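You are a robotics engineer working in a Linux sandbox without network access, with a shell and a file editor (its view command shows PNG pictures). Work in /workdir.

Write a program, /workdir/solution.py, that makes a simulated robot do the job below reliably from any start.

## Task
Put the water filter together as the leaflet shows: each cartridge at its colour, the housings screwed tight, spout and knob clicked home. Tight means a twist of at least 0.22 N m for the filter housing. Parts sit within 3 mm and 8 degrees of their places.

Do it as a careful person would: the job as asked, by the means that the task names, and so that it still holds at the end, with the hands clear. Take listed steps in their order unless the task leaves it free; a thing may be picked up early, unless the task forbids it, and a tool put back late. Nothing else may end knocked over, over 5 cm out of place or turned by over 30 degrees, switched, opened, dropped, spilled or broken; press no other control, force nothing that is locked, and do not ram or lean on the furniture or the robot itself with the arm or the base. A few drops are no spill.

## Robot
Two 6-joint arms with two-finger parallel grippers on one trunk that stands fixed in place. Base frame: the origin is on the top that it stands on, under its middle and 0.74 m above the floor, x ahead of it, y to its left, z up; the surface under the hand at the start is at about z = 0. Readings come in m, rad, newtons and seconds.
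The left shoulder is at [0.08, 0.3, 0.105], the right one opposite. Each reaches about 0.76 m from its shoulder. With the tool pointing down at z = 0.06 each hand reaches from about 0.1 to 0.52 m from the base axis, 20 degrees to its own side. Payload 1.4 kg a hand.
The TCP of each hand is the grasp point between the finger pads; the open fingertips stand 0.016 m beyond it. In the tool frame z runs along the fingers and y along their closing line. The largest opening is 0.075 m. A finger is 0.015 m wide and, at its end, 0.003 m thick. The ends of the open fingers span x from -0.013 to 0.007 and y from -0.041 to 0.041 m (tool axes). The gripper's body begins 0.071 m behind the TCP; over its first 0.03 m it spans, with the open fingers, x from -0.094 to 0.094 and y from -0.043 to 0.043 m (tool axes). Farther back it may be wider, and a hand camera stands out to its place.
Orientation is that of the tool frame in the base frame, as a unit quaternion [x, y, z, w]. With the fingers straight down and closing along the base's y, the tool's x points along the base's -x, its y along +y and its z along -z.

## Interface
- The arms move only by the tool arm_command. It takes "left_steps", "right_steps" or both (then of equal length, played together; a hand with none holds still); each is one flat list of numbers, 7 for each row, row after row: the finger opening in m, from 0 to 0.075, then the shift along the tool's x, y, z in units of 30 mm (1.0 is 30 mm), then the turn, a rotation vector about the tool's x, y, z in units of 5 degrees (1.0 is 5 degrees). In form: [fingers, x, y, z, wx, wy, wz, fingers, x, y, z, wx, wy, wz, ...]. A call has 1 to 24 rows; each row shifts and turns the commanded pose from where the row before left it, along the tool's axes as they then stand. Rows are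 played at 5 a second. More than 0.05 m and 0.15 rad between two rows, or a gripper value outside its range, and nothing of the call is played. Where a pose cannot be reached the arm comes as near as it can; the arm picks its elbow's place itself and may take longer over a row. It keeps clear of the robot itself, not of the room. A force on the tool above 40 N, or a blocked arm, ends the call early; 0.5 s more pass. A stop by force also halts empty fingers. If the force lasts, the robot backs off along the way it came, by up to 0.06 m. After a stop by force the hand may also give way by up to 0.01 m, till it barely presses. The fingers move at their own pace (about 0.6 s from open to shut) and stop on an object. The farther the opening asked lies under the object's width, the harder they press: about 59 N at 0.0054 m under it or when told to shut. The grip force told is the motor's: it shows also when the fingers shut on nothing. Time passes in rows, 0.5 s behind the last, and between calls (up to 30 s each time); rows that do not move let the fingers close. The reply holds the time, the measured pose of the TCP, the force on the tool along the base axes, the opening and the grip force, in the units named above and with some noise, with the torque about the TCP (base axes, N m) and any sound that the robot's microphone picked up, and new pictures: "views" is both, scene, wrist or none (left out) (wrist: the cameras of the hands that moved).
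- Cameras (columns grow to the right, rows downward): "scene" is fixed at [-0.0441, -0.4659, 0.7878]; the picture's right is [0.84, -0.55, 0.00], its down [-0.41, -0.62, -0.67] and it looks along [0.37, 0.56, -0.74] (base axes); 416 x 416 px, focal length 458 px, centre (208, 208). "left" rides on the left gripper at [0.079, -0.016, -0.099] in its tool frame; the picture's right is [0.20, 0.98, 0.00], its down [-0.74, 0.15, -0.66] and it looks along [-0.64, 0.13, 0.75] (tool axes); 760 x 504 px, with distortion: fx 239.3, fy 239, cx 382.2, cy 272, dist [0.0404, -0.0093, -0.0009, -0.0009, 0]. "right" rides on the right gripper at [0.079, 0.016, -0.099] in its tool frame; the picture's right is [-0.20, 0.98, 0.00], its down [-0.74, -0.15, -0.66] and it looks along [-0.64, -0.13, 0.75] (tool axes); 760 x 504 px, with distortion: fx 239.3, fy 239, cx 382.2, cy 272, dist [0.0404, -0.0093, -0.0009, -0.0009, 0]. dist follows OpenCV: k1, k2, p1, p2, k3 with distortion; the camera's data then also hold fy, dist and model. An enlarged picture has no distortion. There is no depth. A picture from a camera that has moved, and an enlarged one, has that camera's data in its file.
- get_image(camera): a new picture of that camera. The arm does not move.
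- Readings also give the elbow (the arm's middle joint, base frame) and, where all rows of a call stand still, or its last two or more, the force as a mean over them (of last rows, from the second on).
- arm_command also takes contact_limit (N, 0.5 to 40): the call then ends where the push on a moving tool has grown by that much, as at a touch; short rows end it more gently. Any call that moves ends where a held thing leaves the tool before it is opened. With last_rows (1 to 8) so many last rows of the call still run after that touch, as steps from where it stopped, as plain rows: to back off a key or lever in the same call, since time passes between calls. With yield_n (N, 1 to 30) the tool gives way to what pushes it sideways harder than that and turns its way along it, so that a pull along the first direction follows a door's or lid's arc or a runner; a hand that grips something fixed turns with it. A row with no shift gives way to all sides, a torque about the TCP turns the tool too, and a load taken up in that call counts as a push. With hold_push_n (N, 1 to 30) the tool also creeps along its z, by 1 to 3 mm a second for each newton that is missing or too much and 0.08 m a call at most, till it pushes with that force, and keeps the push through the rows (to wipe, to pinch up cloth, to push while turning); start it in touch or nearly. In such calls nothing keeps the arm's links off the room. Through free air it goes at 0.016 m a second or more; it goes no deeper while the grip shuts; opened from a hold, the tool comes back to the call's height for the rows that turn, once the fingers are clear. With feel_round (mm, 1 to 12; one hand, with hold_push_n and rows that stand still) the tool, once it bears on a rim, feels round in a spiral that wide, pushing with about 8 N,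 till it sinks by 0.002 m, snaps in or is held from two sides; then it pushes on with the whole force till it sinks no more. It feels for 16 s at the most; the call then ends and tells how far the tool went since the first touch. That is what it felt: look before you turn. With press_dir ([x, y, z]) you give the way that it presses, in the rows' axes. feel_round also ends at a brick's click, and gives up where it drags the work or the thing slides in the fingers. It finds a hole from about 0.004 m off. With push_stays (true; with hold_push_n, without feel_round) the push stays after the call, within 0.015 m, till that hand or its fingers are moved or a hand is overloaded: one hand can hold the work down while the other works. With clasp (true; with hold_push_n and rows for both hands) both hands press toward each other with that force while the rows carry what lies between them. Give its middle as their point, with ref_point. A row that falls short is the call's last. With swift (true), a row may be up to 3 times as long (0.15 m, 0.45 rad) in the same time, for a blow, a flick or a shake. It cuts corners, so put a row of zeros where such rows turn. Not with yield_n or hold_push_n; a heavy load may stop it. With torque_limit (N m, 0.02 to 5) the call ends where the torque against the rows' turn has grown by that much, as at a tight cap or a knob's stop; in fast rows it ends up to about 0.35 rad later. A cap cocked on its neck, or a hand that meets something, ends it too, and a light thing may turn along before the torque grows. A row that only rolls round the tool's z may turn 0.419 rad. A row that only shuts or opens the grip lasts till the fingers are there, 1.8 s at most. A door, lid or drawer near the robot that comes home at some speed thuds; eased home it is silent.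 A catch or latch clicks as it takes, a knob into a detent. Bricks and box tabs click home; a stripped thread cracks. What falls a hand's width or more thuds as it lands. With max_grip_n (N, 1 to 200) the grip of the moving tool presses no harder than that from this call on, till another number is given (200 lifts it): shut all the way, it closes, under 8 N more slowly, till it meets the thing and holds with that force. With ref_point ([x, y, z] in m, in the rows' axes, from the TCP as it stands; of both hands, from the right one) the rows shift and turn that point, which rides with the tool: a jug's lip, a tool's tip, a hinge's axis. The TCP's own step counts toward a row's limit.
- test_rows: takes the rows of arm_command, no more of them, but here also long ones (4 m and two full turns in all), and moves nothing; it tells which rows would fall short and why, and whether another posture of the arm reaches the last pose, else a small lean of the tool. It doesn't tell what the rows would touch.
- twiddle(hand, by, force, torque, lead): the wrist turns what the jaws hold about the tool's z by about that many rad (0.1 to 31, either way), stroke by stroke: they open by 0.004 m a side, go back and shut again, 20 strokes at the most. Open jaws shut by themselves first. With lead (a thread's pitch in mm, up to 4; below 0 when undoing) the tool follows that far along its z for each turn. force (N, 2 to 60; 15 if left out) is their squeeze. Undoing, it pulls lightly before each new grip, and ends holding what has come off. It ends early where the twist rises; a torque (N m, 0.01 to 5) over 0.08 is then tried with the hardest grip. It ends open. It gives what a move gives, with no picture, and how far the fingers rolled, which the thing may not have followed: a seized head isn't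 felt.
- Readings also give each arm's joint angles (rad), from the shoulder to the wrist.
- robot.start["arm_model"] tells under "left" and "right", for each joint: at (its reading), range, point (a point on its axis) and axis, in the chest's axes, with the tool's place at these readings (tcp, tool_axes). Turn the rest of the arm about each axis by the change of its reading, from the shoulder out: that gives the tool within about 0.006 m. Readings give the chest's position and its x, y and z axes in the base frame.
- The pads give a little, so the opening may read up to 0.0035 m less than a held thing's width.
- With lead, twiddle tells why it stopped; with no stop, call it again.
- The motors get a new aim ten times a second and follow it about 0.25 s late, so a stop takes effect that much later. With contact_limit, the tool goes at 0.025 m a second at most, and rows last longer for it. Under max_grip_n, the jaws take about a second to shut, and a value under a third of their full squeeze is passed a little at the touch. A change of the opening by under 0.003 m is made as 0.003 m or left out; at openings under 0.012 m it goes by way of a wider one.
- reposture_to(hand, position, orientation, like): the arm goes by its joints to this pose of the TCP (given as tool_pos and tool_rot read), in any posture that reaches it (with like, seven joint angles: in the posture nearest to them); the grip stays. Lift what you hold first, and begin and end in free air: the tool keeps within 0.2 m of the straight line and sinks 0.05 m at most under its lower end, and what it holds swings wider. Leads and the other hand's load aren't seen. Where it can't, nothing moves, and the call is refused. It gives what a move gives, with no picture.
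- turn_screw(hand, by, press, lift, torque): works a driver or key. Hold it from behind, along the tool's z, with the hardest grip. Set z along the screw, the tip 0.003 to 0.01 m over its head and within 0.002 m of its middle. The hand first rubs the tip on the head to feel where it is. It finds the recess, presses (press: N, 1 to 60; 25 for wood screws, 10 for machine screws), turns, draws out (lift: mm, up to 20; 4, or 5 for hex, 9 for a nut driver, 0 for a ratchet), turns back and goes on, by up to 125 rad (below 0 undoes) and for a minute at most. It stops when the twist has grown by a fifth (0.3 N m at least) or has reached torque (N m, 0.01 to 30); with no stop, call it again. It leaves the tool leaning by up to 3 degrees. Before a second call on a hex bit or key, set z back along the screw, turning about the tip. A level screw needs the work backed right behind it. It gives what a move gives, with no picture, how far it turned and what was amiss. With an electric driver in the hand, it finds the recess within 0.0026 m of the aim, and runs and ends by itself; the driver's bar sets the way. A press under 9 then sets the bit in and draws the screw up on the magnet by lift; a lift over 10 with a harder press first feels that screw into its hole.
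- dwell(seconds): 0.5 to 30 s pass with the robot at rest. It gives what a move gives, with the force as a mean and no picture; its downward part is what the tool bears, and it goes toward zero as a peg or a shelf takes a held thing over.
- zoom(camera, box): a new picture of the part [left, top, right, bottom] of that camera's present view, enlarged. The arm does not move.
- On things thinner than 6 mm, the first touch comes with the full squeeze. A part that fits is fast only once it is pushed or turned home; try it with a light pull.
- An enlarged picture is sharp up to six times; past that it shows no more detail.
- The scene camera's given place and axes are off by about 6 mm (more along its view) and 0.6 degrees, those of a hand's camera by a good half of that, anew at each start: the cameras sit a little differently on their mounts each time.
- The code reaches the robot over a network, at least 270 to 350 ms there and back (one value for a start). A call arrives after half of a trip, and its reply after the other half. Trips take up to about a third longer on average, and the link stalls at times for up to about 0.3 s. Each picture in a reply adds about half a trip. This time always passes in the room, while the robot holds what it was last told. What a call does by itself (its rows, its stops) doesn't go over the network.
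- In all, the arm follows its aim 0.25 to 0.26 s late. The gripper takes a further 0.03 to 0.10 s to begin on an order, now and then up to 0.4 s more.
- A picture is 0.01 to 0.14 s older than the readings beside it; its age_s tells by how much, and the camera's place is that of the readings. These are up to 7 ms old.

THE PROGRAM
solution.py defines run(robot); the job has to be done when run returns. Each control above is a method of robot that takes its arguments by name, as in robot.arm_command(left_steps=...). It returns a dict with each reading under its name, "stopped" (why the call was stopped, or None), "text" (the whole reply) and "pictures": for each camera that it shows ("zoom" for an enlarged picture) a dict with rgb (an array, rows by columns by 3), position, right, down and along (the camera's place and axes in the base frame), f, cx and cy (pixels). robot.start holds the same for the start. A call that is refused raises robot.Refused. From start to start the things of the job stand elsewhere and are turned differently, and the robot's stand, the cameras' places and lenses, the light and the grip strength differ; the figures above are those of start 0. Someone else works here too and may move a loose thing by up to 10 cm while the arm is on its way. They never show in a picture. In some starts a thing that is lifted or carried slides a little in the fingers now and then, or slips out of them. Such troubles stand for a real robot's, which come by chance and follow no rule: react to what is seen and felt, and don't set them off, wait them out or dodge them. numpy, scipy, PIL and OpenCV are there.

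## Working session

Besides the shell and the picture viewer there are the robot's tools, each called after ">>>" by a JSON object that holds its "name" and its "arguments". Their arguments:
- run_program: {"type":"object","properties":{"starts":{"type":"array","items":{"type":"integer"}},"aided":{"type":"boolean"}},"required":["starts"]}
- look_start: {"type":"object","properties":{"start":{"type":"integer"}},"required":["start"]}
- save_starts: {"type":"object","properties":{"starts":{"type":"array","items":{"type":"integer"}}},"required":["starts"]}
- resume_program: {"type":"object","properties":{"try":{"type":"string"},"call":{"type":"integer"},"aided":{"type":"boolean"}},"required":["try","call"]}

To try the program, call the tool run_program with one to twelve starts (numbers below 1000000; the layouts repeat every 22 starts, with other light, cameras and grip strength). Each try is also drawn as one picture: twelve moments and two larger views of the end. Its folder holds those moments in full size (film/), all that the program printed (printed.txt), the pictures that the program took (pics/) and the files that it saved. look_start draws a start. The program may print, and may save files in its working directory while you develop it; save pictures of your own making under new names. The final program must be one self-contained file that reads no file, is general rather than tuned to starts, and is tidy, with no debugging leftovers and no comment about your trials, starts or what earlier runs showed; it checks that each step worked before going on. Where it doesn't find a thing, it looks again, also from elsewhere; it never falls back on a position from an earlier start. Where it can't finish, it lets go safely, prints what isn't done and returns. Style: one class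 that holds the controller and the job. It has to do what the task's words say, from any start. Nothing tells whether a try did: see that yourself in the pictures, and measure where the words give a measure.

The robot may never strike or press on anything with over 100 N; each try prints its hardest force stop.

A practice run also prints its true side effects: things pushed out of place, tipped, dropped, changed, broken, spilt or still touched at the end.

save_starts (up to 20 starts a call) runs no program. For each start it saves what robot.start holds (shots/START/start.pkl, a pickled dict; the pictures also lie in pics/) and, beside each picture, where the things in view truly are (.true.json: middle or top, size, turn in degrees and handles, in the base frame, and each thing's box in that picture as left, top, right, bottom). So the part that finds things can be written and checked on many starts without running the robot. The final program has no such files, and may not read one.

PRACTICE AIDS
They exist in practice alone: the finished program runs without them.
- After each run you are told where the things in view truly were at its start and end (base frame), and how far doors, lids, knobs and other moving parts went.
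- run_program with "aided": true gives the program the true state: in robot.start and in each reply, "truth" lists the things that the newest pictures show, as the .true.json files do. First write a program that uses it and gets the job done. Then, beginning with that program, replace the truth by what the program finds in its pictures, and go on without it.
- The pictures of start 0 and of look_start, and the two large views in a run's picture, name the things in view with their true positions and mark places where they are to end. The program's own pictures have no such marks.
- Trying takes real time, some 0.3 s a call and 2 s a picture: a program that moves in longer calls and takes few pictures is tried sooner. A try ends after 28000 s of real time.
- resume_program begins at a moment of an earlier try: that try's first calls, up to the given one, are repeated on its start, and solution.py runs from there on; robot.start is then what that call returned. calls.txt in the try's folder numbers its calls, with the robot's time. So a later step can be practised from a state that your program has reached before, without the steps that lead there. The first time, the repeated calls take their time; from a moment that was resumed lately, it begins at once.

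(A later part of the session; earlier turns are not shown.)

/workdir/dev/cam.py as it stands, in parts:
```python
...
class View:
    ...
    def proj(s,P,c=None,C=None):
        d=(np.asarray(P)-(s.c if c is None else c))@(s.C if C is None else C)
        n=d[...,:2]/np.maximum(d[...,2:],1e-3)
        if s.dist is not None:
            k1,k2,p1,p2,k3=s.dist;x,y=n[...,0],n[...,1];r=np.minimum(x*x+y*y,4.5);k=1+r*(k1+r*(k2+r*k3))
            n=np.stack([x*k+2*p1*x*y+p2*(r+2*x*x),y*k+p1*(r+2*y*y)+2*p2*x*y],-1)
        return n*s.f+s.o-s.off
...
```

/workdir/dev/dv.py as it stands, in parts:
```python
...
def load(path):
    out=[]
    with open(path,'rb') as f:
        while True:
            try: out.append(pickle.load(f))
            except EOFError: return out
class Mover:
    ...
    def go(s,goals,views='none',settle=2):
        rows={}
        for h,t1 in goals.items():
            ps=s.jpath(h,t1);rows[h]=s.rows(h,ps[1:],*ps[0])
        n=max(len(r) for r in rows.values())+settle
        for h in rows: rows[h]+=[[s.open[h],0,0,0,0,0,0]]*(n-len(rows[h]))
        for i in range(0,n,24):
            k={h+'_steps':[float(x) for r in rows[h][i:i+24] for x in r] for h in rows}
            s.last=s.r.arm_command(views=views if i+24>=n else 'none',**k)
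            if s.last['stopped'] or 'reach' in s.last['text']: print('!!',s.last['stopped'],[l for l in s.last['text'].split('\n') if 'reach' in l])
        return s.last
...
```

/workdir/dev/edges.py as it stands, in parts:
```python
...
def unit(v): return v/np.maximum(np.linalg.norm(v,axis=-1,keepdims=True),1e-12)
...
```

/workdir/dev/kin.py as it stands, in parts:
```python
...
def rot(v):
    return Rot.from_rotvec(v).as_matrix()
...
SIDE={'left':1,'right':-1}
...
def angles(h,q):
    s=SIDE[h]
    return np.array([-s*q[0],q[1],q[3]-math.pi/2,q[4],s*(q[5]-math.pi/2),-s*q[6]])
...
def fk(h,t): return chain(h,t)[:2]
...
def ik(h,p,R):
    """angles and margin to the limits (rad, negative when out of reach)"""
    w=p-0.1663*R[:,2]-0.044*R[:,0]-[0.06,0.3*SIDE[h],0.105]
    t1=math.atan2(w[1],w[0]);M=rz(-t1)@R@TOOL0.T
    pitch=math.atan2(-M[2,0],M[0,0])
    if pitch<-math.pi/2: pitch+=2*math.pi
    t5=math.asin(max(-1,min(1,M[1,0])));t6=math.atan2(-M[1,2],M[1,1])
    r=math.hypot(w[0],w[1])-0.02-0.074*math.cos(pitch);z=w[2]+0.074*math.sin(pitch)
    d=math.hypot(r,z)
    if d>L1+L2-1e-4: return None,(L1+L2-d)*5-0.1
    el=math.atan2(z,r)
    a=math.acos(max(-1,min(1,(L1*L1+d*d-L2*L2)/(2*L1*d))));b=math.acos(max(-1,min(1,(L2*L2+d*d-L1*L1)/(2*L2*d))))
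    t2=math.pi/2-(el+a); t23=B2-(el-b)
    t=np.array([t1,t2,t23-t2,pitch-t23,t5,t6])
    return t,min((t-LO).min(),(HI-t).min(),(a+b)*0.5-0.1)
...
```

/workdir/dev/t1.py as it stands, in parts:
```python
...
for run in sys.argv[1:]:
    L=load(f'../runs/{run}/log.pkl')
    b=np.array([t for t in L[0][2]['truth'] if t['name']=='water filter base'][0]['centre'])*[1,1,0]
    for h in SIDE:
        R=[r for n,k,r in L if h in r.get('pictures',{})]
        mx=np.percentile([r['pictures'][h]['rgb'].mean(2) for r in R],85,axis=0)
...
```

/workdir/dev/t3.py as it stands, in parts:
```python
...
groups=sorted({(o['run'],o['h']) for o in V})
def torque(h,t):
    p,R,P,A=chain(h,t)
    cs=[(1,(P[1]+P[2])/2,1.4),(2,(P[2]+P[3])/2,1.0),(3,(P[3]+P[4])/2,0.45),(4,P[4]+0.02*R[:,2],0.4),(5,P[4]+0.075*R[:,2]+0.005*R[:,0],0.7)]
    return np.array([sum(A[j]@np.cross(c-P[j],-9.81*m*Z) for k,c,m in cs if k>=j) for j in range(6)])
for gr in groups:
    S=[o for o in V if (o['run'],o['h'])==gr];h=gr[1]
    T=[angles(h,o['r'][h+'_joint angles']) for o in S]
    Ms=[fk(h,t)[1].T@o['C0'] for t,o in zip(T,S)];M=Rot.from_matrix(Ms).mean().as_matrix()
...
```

View /workdir/pics/m.png

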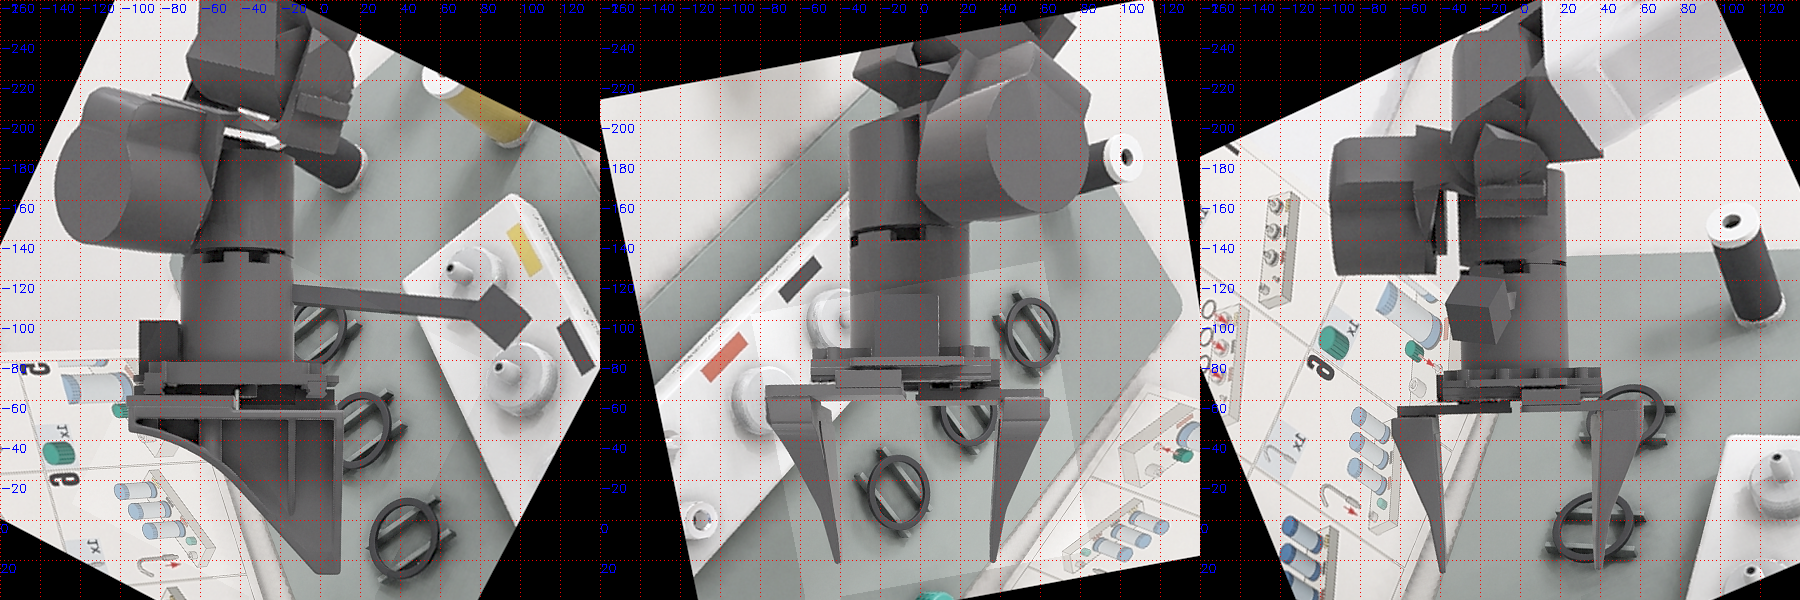

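```bash
cd /workdir/dev; cat > t6.py <<'E'
from dv import *;from edges import *
import sys
src=open('t3.py').read();exec(src[src.index('def torque'):src.index('for gr in groups')])
MM={h:[] for h in SIDE}
for run in ('005_start8','005_start1','005_start7'):
  L=load(f'../runs/{run}/log.pkl')
  for h in SIDE:
    for n,k,r in L:
        if h in r.get('pictures',{}):
            v=View(r['pictures'][h]);R=fk(h,angles(h,r[h+'_joint angles']))[1];MM[h].append(np.r_[R.T@(v.c-r[h+'_tool_pos']),(R.T@v.C).T.ravel()])
    seq=[];p=np.zeros(3);R=np.eye(3);tp=angles(h,L[0][2][h+'_joint angles']);p0,R0=fk(h,tp);d=np.zeros(6)
    for n,k,r in L:
        if n=='arm_command' and h+'_steps' in k:
            if 'out of reach' in r['text']:
                if len(seq)>10: break
                seq=[];p=np.zeros(3);R=np.eye(3);tp=angles(h,r[h+'_joint angles']);p0,R0=fk(h,tp);continue
            for row in np.reshape(k[h+'_steps'],(-1,7)):
                p=p+R@row[1:4]*0.03;R=R@rot(row[4:]*math.radians(5))
            t=angles(h,r[h+'_joint angles']);d=np.clip(d+(t-tp)/0.01,-1,1);tp=t
            if np.abs(k[h+'_steps'][-6:]).sum()==0: seq.append((p,R,t,d,torque(h,t)))
    def f(x):
        out=[]
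        for p,R,t,d,ta in seq:
            Rc=R0@rot(x[3:6]);tc=ik(h,p0+x[:3]+Rc@p,Rc@R)[0]
            out.append(t-tc-x[6:12]*d-x[12:18]*ta-x[18:24])
        return np.r_[np.ravel(out),x[12:]*0.1]
    r=least_squares(f,np.zeros(24),loss='soft_l1',f_scale=0.002)
    print(run,h,len(seq),(r.x.reshape(4,6)*1000).round(1).tolist(),(np.median(abs(r.fun[:-12].reshape(-1,6)),0)*1480).round(1))
for h in SIDE: print(np.mean(MM[h],0).round(5).tolist(),np.std(MM[h],0)[:4])
E
python3 t6.py; python3 - <<'E'
from dv import *;from edges import *
L=load('../runs/006_start8/log.pkl')
for h in SIDE:
  obs=[]
  for n,k,r in L[:22]:
    if n=='arm_command': o=r[h+'_opening'];p=np.array(r[h+'_tool_pos']);R=fk(h,angles(h,r[h+'_joint angles']))[1]
    if n=='zoom' and k['camera']==h and o>0.01:
        v=View(r['pictures']['zoom']);v.c=R.T@(v.c-p);v.C=R.T@v.C
        m=(cv2.GaussianBlur(v.rgb,(0,0),1).mean(2)<115).astype(np.uint8);cs=max(cv2.findContours(m,cv2.RETR_LIST,cv2.CHAIN_APPROX_NONE)[0],key=len)[:,0]
        tips=[]
        for s in (-1,1):
            u=v.proj(np.array([0.0065,s*(o/2+0.0015),0.0155]));up=unit(u-v.proj(np.array([0.0065,s*(o/2+0.0015),0.0])))
            ys,xs=np.nonzero(m);c=np.c_[xs,ys];c=c[(np.linalg.norm(c-u,axis=1)<70)&((c-v.proj(np.array([0.0065,0,0.0155])))[:,0]*s>0)];w=c@up;tips.append(c[w>w.max()-2].mean(0)+up)
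        obs.append((v,o,tips,m))
  f=lambda x:np.ravel([v.proj(np.array([0.0065,s*(o/2+x[3]),0.0155]),v.c+x[:3])-t for v,o,tips,m in obs for s,t in zip((-1,1),tips)])
  r=least_squares(f,np.zeros(4),loss='soft_l1');print(h,r.x*1000,np.median(abs(r.fun)))
  v,o,tips,m=obs[-1];v.c=v.c+r.x[:3];im=cv2.GaussianBlur(v.rgb,(0,0),1).mean(2).astype(np.float32)
  for s in (-1,1):
    out=[];inn=[]
    for z in (0.012,0.008,0.004,0,-0.004,-0.01,-0.02,-0.03):
        ys=np.arange(0,0.03,1e-4);u=v.proj(np.c_[ys*0+0.007,s*(o/2+ys),ys*0+z]).astype(np.float32);pr=cv2.remap(im,u[None,:,0],u[None,:,1],1)[0]
        out.append(round(ys[10+np.argmax(pr[10:]>130)]*1000,1))
        xs=np.arange(0.004,-0.06,-1e-4);u=v.proj(np.c_[xs,xs*0+s*(o/2+0.03*(0.016-z)),xs*0+z]).astype(np.float32);pr=cv2.remap(im,u[None,:,0],u[None,:,1],1)[0]
        inn.append(round(xs[np.argmax(pr>130)]*1000,1))
    print(' ',s,np.array(out),np.array(inn))
E
```

```text
005_start8 left 23 [[-0.4, 0.9, -2.5, -3.7, 3.0, -1.6], [-3.4, -6.3, -9.2, -9.3, -6.6, -5.4], [0.0, 0.3, -0.4, -7.4, -2.2, 5.6], [-0.0, -0.2, -3.5, 9.6, -1.9, 1.8]] [4.6 3.8 3.5 3.1 5.4 4.4]
005_start8 right 26 [[0.1, 0.3, -2.7, 2.5, 3.3, -1.6], [-4.0, -11.1, -11.0, -9.3, -6.7, -7.5], [0.0, 1.1, -2.0, -4.6, 7.6, 14.2], [-0.0, -4.9, -0.2, 11.6, -0.2, 1.7]] [3.2 2.8 3.7 3.7 4.1 4.5]
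005_start1 left 15 [[1.4, 2.4, -5.7, -15.2, 12.6, 26.0], [-3.6, -6.5, -10.1, -7.1, -8.1, -6.0], [0.0, -1.2, -0.9, 5.0, 2.5, 0.1], [0.0, -0.6, -8.0, 7.9, -2.3, 0.2]] [2.3 3.5 4.2 4.7 1.8 1.2]
005_start1 right 27 [[-0.5, 0.2, -1.3, 0.2, 0.4, -0.6], [-3.2, -10.4, -10.2, -7.3, -6.3, -4.6], [0.0, 0.6, -0.1, 4.2, 11.5, 13.2], [0.0, -0.3, -7.6, 5.3, -0.2, 0.3]] [4.  3.1 6.  4.  5.3 3.1]
005_start7 left 19 [[1.2, -1.4, -0.3, 6.2, -3.6, 1.5], [-3.3, -3.0, -11.0, -7.8, -8.5, -4.6], [-0.0, -1.2, 3.4, 6.3, 13.9, -0.7], [-0.0, 0.1, -13.8, -2.1, 4.3, -0.2]] [8.7 3.2 4.8 6.6 5.8 7.1]
005_start7 right 26 [[0.1, 2.0, -0.4, -3.9, 2.4, -3.4], [-2.0, -9.0, -9.9, -7.7, -7.7, -6.4], [0.0, 0.1, -2.2, 15.6, 10.4, -3.3], [-0.0, -0.7, 14.8, -11.4, -3.5, 1.0]] [3.7 3.9 4.6 2.7 3.8 4.2]
[0.07922, -0.0163, -0.09896, 0.20177, 0.97943, -0.00012, -0.73886, 0.15213, -0.65646, -0.64294, 0.13255, 0.75436] [0.0004 0.0005 0.0002 0.0009]
[0.0789, 0.01628, -0.0991, -0.2038, 0.97901, 0.00015, -0.73836, -0.15361, -0.65667, -0.64287, -0.13394, 0.75417] [0.0005 0.0006 0.0004 0.0011]
left [ 4.7465  0.8096 -5.0694  1.7293] 0.4262733112481456
  -1 [ 3.7  4.5  5.2  5.9  6.7  7.7 11.4 15.7] [ -4.7  -9.2 -13.9 -18.1 -20.8 -24.9 -31.9 -38.5]
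  1 [ 4.2  4.9  5.7  6.4  7.1  8.2 12.  16.2] [ -4.3  -8.2 -12.3 -16.1 -19.4 -24.2 -32.5 -55.9]
right [  6.1922   4.4902 -14.7877  -3.6385] 20.775910293084657
  -1 [1.  1.  1.  1.  1.4 2.5 4.4 7.7] [  4.  -20.  -23.9 -27.9 -31.2 -35.9 -43.7 -51.5]
  1 [16.3 15.9 19.5 20.4 21.1 22.2 23.9  1. ] [-19.6 -16.4 -13.1 -10.   -7.   -2.1   4.    4. ]
```

```bash
cd /workdir; ls; ls dev runs; cat dev/kin.py dev/dv.py dev/cam.py dev/mont.py
```

```text
dev
pics
runs
shots
solution.py
start0
dev:
__pycache__
cam.py
dv.py
edges.py
k0.py
kin.py
mont.py
t1.py
t1.txt
t2.py
t2.txt
t3.py
t3a.txt
t3b.txt
t4.py
t5.py
t6.py
views.pkl
views1.pkl
views2.pkl

runs:
002_start1
003_start0
004_start8
005_start1
005_start7
005_start8
006_start8
007_start8
008_start8
import numpy as np, math
from scipy.spatial.transform import Rotation as Rot
np.set_printoptions(precision=4,suppress=True,linewidth=170)
X,Y,Z=np.eye(3)
def rot(v):
    return Rot.from_rotvec(v).as_matrix()
def rx(a): c,s=math.cos(a),math.sin(a); return np.array([[1,0,0],[0,c,-s],[0,s,c]])
def ry(a): c,s=math.cos(a),math.sin(a); return np.array([[c,0,s],[0,1,0],[-s,0,c]])
def rz(a): c,s=math.cos(a),math.sin(a); return np.array([[c,-s,0],[s,c,0],[0,0,1]])
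SIDE={'left':1,'right':-1}
TOOL0=np.array([[0,0,1.],[0,1,0],[-1,0,0]])
LO=np.array([-2.58,-1.5359,0.0349-math.pi/2,-1.5359,-1.5359,-2.0595])
HI=np.array([2.58,2.0595,3.0543-math.pi/2,1.5359,1.5359,2.0595])
def angles(h,q):
    s=SIDE[h]
    return np.array([-s*q[0],q[1],q[3]-math.pi/2,q[4],s*(q[5]-math.pi/2),-s*q[6]])
def chain(h,t):
    R=rz(t[0]);P=[np.array([0.06,0.3*SIDE[h],0.105])];A=[Z]
    P.append(P[-1]+R@[0.02,0,0]);A.append(R[:,1]);R=R@ry(t[1])
    P.append(P[-1]+R@[0,0,0.264]);A.append(R[:,1]);R=R@ry(t[2])
    P.append(P[-1]+R@[0.245,0,0.06]);A.append(R[:,1]);R=R@ry(t[3])
    P.append(P[-1]+R@[0.074,0,0]);A.append(R[:,2]);R=R@rz(t[4])
    P.append(P[-1]);A.append(R[:,0]);R=R@rx(t[5])
    return P[-1]+R@[0.1663,0,-0.044],R@TOOL0,np.array(P),np.array(A)
def fk(h,t): return chain(h,t)[:2]
L1=0.264;L2=math.hypot(.245,.06);B2=math.atan2(.06,.245)
def ik(h,p,R):
    """angles and margin to the limits (rad, negative when out of reach)"""
    w=p-0.1663*R[:,2]-0.044*R[:,0]-[0.06,0.3*SIDE[h],0.105]
    t1=math.atan2(w[1],w[0]);M=rz(-t1)@R@TOOL0.T
    pitch=math.atan2(-M[2,0],M[0,0])
    if pitch<-math.pi/2: pitch+=2*math.pi
    t5=math.asin(max(-1,min(1,M[1,0])));t6=math.atan2(-M[1,2],M[1,1])
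    r=math.hypot(w[0],w[1])-0.02-0.074*math.cos(pitch);z=w[2]+0.074*math.sin(pitch)
    d=math.hypot(r,z)
    if d>L1+L2-1e-4: return None,(L1+L2-d)*5-0.1
    el=math.atan2(z,r)
    a=math.acos(max(-1,min(1,(L1*L1+d*d-L2*L2)/(2*L1*d))));b=math.acos(max(-1,min(1,(L2*L2+d*d-L1*L1)/(2*L2*d))))
    t2=math.pi/2-(el+a); t23=B2-(el-b)
    t=np.array([t1,t2,t23-t2,pitch-t23,t5,t6])
    return t,min((t-LO).min(),(HI-t).min(),(a+b)*0.5-0.1)
DOWN=np.array([[-1.,0,0],[0,1,0],[0,0,-1]])
def grip_rot(yaw,tilt=0.):
    """tool down, camera side toward -heading; tilt leans the fingertips toward the heading"""
    return rz(yaw)@ry(-tilt)@DOWN
import pickle,time,zlib
from kin import *
class Log:
    """records every call and reply"""
    def __init__(s,robot,path='log.pkl'):
        s._r=robot;s._f=open(path,'wb');s.start=robot.start;s.Refused=robot.Refused;s._put('start',{},robot.start)
    def _put(s,n,k,r):
        pickle.dump((n,k,r),s._f);s._f.flush()
    def __getattr__(s,n):
        f=getattr(s._r,n)
        def call(**k):
            try: r=f(**k)
            except s.Refused as e:
                s._put(n,k,{'refused':str(e)});raise
            s._put(n,k,r);return r
        return call
def load(path):
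    out=[]
    with open(path,'rb') as f:
        while True:
            try: out.append(pickle.load(f))
            except EOFError: return out
class Mover:
    def __init__(s,robot):
        s.r=robot;s.last=robot.start;s.open={h:robot.start[h+'_opening'] for h in SIDE}
    def t(s,h): return angles(h,s.last[h+'_joint angles'])
    def pose(s,h): return fk(h,s.t(h))
    def rows(s,h,poses,p0,R0):
        out=[]
        for p,R in poses:
            out.append([s.open[h],*(R0.T@(p-p0)/0.03),*(Rot.from_matrix(R0.T@R).as_rotvec()/math.radians(5))]);p0,R0=p,R
        return out
    def jpath(s,h,t1):
        t0=s.t(h);n=1
        while True:
            ps=[fk(h,t0+(t1-t0)*i/n) for i in range(n+1)]
            if all(np.linalg.norm(a[0]-b[0])<0.04 and Rot.from_matrix(a[1].T@b[1]).magnitude()<0.13 for a,b in zip(ps,ps[1:])): return ps
            n+=1
    def go(s,goals,views='none',settle=2):
        rows={}
        for h,t1 in goals.items():
            ps=s.jpath(h,t1);rows[h]=s.rows(h,ps[1:],*ps[0])
        n=max(len(r) for r in rows.values())+settle
        for h in rows: rows[h]+=[[s.open[h],0,0,0,0,0,0]]*(n-len(rows[h]))
        for i in range(0,n,24):
            k={h+'_steps':[float(x) for r in rows[h][i:i+24] for x in r] for h in rows}
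            s.last=s.r.arm_command(views=views if i+24>=n else 'none',**k)
            if s.last['stopped'] or 'reach' in s.last['text']: print('!!',s.last['stopped'],[l for l in s.last['text'].split('\n') if 'reach' in l])
        return s.last
CAM={'left':np.array([0.079,-0.016,-0.099]),'right':np.array([0.079,0.016,-0.099])}
from kin import *
import cv2
class View:
    def __init__(s,pic):
        s.rgb=pic['rgb'];s.c=np.array(pic['position'],float)
        U,_,V=np.linalg.svd(np.array([pic['right'],pic['down'],pic['along']]).T);s.C=U@V
        s.f=np.array([pic['f'],pic.get('fy',pic['f'])]);s.o=np.array([pic['cx'],pic['cy']],float)
        s.dist=pic.get('dist')
        s.off=0.5
    def proj(s,P,c=None,C=None):
        d=(np.asarray(P)-(s.c if c is None else c))@(s.C if C is None else C)
        n=d[...,:2]/np.maximum(d[...,2:],1e-3)
        if s.dist is not None:
            k1,k2,p1,p2,k3=s.dist;x,y=n[...,0],n[...,1];r=np.minimum(x*x+y*y,4.5);k=1+r*(k1+r*(k2+r*k3))
            n=np.stack([x*k+2*p1*x*y+p2*(r+2*x*x),y*k+p1*(r+2*y*y)+2*p2*x*y],-1)
        return n*s.f+s.o-s.off
    def rect(s,o,ex,ey,w,h,res):
        u,v=np.meshgrid(np.arange(w),np.arange(h))
        P=np.asarray(o)+u[...,None]*res*np.asarray(ex)+v[...,None]*res*np.asarray(ey)
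        m=s.proj(P).astype(np.float32)
        return cv2.remap(s.rgb,m[...,0],m[...,1],cv2.INTER_CUBIC)
import cv2,numpy as np
def mont(ims,cols,path='/workdir/pics/m.png',w=None,rgb=True):
    ims=[np.ascontiguousarray(i) for i in ims]
    if w: ims=[cv2.resize(i,(w,int(round(i.shape[0]*w/i.shape[1]))),interpolation=cv2.INTER_AREA if w<i.shape[1] else cv2.INTER_CUBIC) for i in ims]
    H=max(i.shape[0] for i in ims);W=max(i.shape[1] for i in ims)
    rows=(len(ims)+cols-1)//cols
    o=np.zeros((rows*H,cols*W,3),np.uint8)
    for k,i in enumerate(ims):
        if i.ndim==2: i=np.dstack([i]*3)
        o[k//cols*H:k//cols*H+i.shape[0],k%cols*W:k%cols*W+i.shape[1]]=i
    cv2.imwrite(path,o[...,::-1] if rgb else o)
```

```bash
cd /workdir; cat dev/edges.py; cat solution.py
```

```text
from cam import *
from scipy.optimize import least_squares
LUM=np.array([1,1,1.])/3;DARK=-LUM
def unit(v): return v/np.maximum(np.linalg.norm(v,axis=-1,keepdims=True),1e-12)
def line(a,b,n,N,w,ok=True):
    a=np.asarray(a,float);b=np.asarray(b,float);u=((np.arange(n)+.5)/n)[:,None]
    o=np.ones((n,1))
    return np.hstack([a+u*(b-a),o*unit(b-a),o*N,o*w,o*ok])
def circle(c,r,n,w,sign=1,ok=True):
    a=np.arange(n)*2*np.pi/n;d=np.c_[np.cos(a),np.sin(a),0*a];o=np.ones((n,1))
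    return np.hstack([np.asarray(c)+r*d,np.cross(Z,d),sign*d,o*w,o*np.reshape(ok,(-1,1))])
def rod(a,b,r,n1,n2,eye,n,w):
    """outline of a rounded edge between faces n1,n2"""
    a=np.asarray(a,float);b=np.asarray(b,float);t=unit(b-a);e=eye-a;e=e-t*(e@t);d=np.linalg.norm(e);e/=d
    s=np.cross(t,e);s*=np.sign(s@(n1+n2)) or 1
    N=e*r/d+s*np.sqrt(max(1-(r/d)**2,0))
    return line(a+r*N,b+r*N,n,N,w,N@n1>=0 and N@n2>=0)
def box(c,half,r,inset,eye,step,w,bottom=None):
    out=[];c=np.asarray(c,float);h=np.asarray(half,float)-r
    for i,j in ((0,1),(1,0)):
        n=int(2*round(half[j],2)/step);I=np.eye(3)[i];J=np.eye(3)[j]*(half[j]-inset)
        for s in (1,-1):
            for z in (1,-1):
                m=c+s*I*h[i]+z*Z*h[2]
                out.append(rod(m-J,m+J,r,s*I,z*Z,eye,n,w))
    return np.vstack(out)
YEL=np.array([0,.2,.8]);RED=np.array([0,.6,.4])
G0=dict(top=0.0453,rb=0.006,lx=-0.0386,lw=0.0054,ll=0.0199,y0=0.120,pitch=0.082,nx=0.0,hz=0.080,hr=0.0025,rB=0.003,bx=0.0745,by=-0.0003)
def station(g,eye):
    out=[box([0,0,(0.01+g['top'])/2],[0.05,0.165,(g['top']-0.01)/2],g['rb'],0.008,eye,0.008,LUM),
         box([g['bx'],g['by'],0.005],[0.165,0.36,0.005],g['rB'],0.025,eye,0.016,DARK)]
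    for k,w in enumerate((YEL,LUM,RED)):
        y=g['y0']-k*g['pitch'];c=np.array([g['lx'],y,g['top']])
        for s in (1,-1):
            out.append(line(c+s*g['lw']*X-0.017*Y,c+s*g['lw']*X+0.017*Y,8,s*X,-w))
            out.append(line(c+s*g['ll']*Y-0.004*X,c+s*g['ll']*Y+0.004*X,4,s*Y,-w))
        out.append(circle([g['nx'],y,g['hz']],g['hr'],8,DARK))
    return np.vstack(out)
def measure(v,E,reach,free=None,c=None,C=None,least=12):
    P=E[:,:3];uv=v.proj(P,c,C);t=unit(v.proj(P+1e-4*E[:,3:6],c,C)-uv);n=np.c_[t[:,1],-t[:,0]]
    n*=np.sign(np.sum(n*(v.proj(P+1e-4*E[:,6:9],c,C)-uv),1))[:,None]
    H,W=v.rgb.shape[:2];cc=v.c if c is None else c;CC=v.C if C is None else C
    ok=(E[:,12]>0)&(uv[:,0]>3)&(uv[:,0]<W-4)&(uv[:,1]>3)&(uv[:,1]<H-4)&(unit(P-cc)@CC[:,2]>0.4)
    if free is not None:
        ij=np.clip(np.rint(uv).astype(int),0,[W-1,H-1]);ok&=free[ij[:,1],ij[:,0]]
    s=np.arange(-reach-1.5,reach+1.6,0.5)
    if not hasattr(v,'img'): v.img=cv2.GaussianBlur(v.rgb.astype(np.float32),(0,0),0.6)
    prof=0
    for k in (-1,0,1):
        m=((uv+k*t)[:,None]+s[None,:,None]*n[:,None]).astype(np.float32)
        prof=prof+np.einsum('nsk,nk->ns',cv2.remap(v.img,m[...,0],m[...,1],cv2.INTER_LINEAR,borderMode=cv2.BORDER_REPLICATE),E[:,9:12])/3
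    g=prof[:,:-4]-prof[:,4:];s=s[2:-2]
    peak=(g[:,1:-1]>=g[:,:-2])&(g[:,1:-1]>g[:,2:])
    rel=np.where(peak,g[:,1:-1]/(abs(prof[:,3:-3])+25),0)/(1+0.5*(s[1:-1]/reach)**2)
    i=np.argmax(rel>=0.6*rel.max(1,keepdims=True),1)+1;r=np.arange(len(i))
    a,b,d=g[r,i-1],g[r,i],g[r,i+1]
    off=s[i]+0.25*np.clip((a-d)/np.minimum(a-2*b+d,-1e-6),-1,1)
    seen=ok&peak[r,i-1]&(b>least)
    return uv+off[:,None]*n,n,seen,ok
def draw(v,E,k=1,meas=None,c=None,C=None):
    im=cv2.resize(v.rgb,None,fx=k,fy=k,interpolation=cv2.INTER_CUBIC)
    uv=v.proj(E[:,:3],c,C)
    for i,p in enumerate(uv):
        if E[i,12]>0 and abs(p).max()<2000:
            col=(255,0,255) if meas is None or not meas[i] else (0,255,0)
            cv2.circle(im,tuple(np.rint(((p+.5)*k-.5)*8).astype(int)),8,col,-1,cv2.LINE_AA,3)
    return im
def coarse(v,b,free,ang=8,step=1.):
    """search the camera's turn that best lays the model on the picture"""
    im=cv2.GaussianBlur(v.rgb.astype(np.float32),(0,0),0.7)
    E=station(G0,v.c-b);E=E[E[:,12]>0];E[:,:3]+=b;H,W=im.shape[:2]
    best=(-1e9,None)
    fs=v.f[0]/239
    for width,span,st in ((3.0,ang,1.2),(1.5,1.2,0.4)):
        C0=v.C if best[1] is None else best[1];best=(-1e9,None)
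        gr=np.arange(-span,span+.01,st)
        P=E[:,:3];D=P-v.c;e=unit(D);Nn=unit(E[:,6:9]-e*np.sum(E[:,6:9]*e,1)[:,None]);T=unit(E[:,3:6]-e*np.sum(E[:,3:6]*e,1)[:,None]);Nn=unit(Nn-T*np.sum(Nn*T,1)[:,None])
        pin=e-Nn*width/239;pout=e+Nn*width/239
        for a in gr[::1]:
            rv=np.radians([[x,y,a] for x in gr for y in gr]);Cs=C0@Rot.from_rotvec(rv).as_matrix()
            val=[]
            for p in (pin,pout):
                m=v.proj(p[None],0*X,Cs).astype(np.float32)
                val.append(np.einsum('snk,nk->sn',cv2.remap(im,m[...,0],m[...,1],cv2.INTER_LINEAR,borderMode=cv2.BORDER_REPLICATE),E[:,9:12]))
            fr=cv2.remap(free.astype(np.uint8),m[...,0],m[...,1],cv2.INTER_NEAREST)
            sc=(np.clip(val[0]-val[1],-30,50)*fr).sum(1)
            if sc.max()>best[0]: best=(sc.max(),Cs[sc.argmax()])
    return best[1]
def fit_cam(v,b,free,g=G0,sched=(12,12,8,5,3,2,2),k=1):
    for reach in sched:
        E=station(g,v.c-b);E[:,:3]+=b
        q,n,seen,ok=measure(v,E,reach*k,free)
        if reach>7: seen&=E[:,0]<b[0]+0.22
        P=E[seen,:3];q=q[seen];n=n[seen];c0,C0=v.c,v.C
        f=lambda x:np.r_[np.sum((v.proj(P,c0+x[:3],rot(x[3:])@C0)-q)*n,1),x[:3]/0.01,x[3:]/0.05]
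        r=least_squares(f,np.zeros(6),loss='cauchy',f_scale=reach*k/5,x_scale=[.001]*3+[.004]*3,max_nfev=15)
        v.c=c0+r.x[:3];v.C=rot(r.x[3:])@C0
    res=r.fun[:-6];good=seen.copy();good[seen]=abs(res)<1*k
    return E,good,ok,np.median(abs(res))*1.48
import sys,time; sys.path.insert(0,'/workdir/dev')
from dv import *
from cam import View
def run(robot):
    robot=Log(robot);m=Mover(robot)
    m.go({h:m.t(h)+[0,-0.3,0.0,-0.1,0,0] for h in SIDE})
    m.go({'right':np.array([-1.0,0.1,-0.1,1.4,0,0]),'left':np.array([0,-0.3,-0.4,0.8,0,0])})
    v=View(robot.start['pictures']['scene'])
    for ax,sg in ((1,1),(1,-1),(0,1),(0,-1),(2,-1)):
        best=(0,None)
        for p in ([0.33,0.0,0.26],[0.3,-0.05,0.3],[0.3,-0.1,0.33],[0.35,0.05,0.25],[0.28,0.05,0.22]):
          p=np.array(p);d=(p-v.c)/np.linalg.norm(p-v.c)*sg
          for a in np.radians(np.arange(0,360,10)):
            e=np.cross(d,Z);e=rot(d*a)@e/np.linalg.norm(e);R=np.zeros((3,3));R[:,ax]=d;R[:,(ax+1)%3]=e;R[:,(ax+2)%3]=np.cross(d,e)
            t,mg=ik('left',p,R)
            if mg>best[0] and (p-0.2*R[:,2])[2]>0.25 and abs(v.proj(p-0.09*R[:,2])-208).max()<150: best=(mg,t)
        print(ax,sg,best)
        if best[1] is None: continue
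        m.go({'left':best[1]});p,R=m.pose('left')
        u=np.clip(v.proj(p-0.09*R[:,2]-0.02*R[:,0]),100,316);robot.zoom(camera='scene',box=[int(u[0]-100),int(u[1]-100),int(u[0]+100),int(u[1]+100)])
        u=np.clip(v.proj(p-0.04*R[:,2]-0.02*R[:,0]),55,361);robot.zoom(camera='scene',box=[int(u[0]-55),int(u[1]-55),int(u[0]+55),int(u[1]+55)])
```

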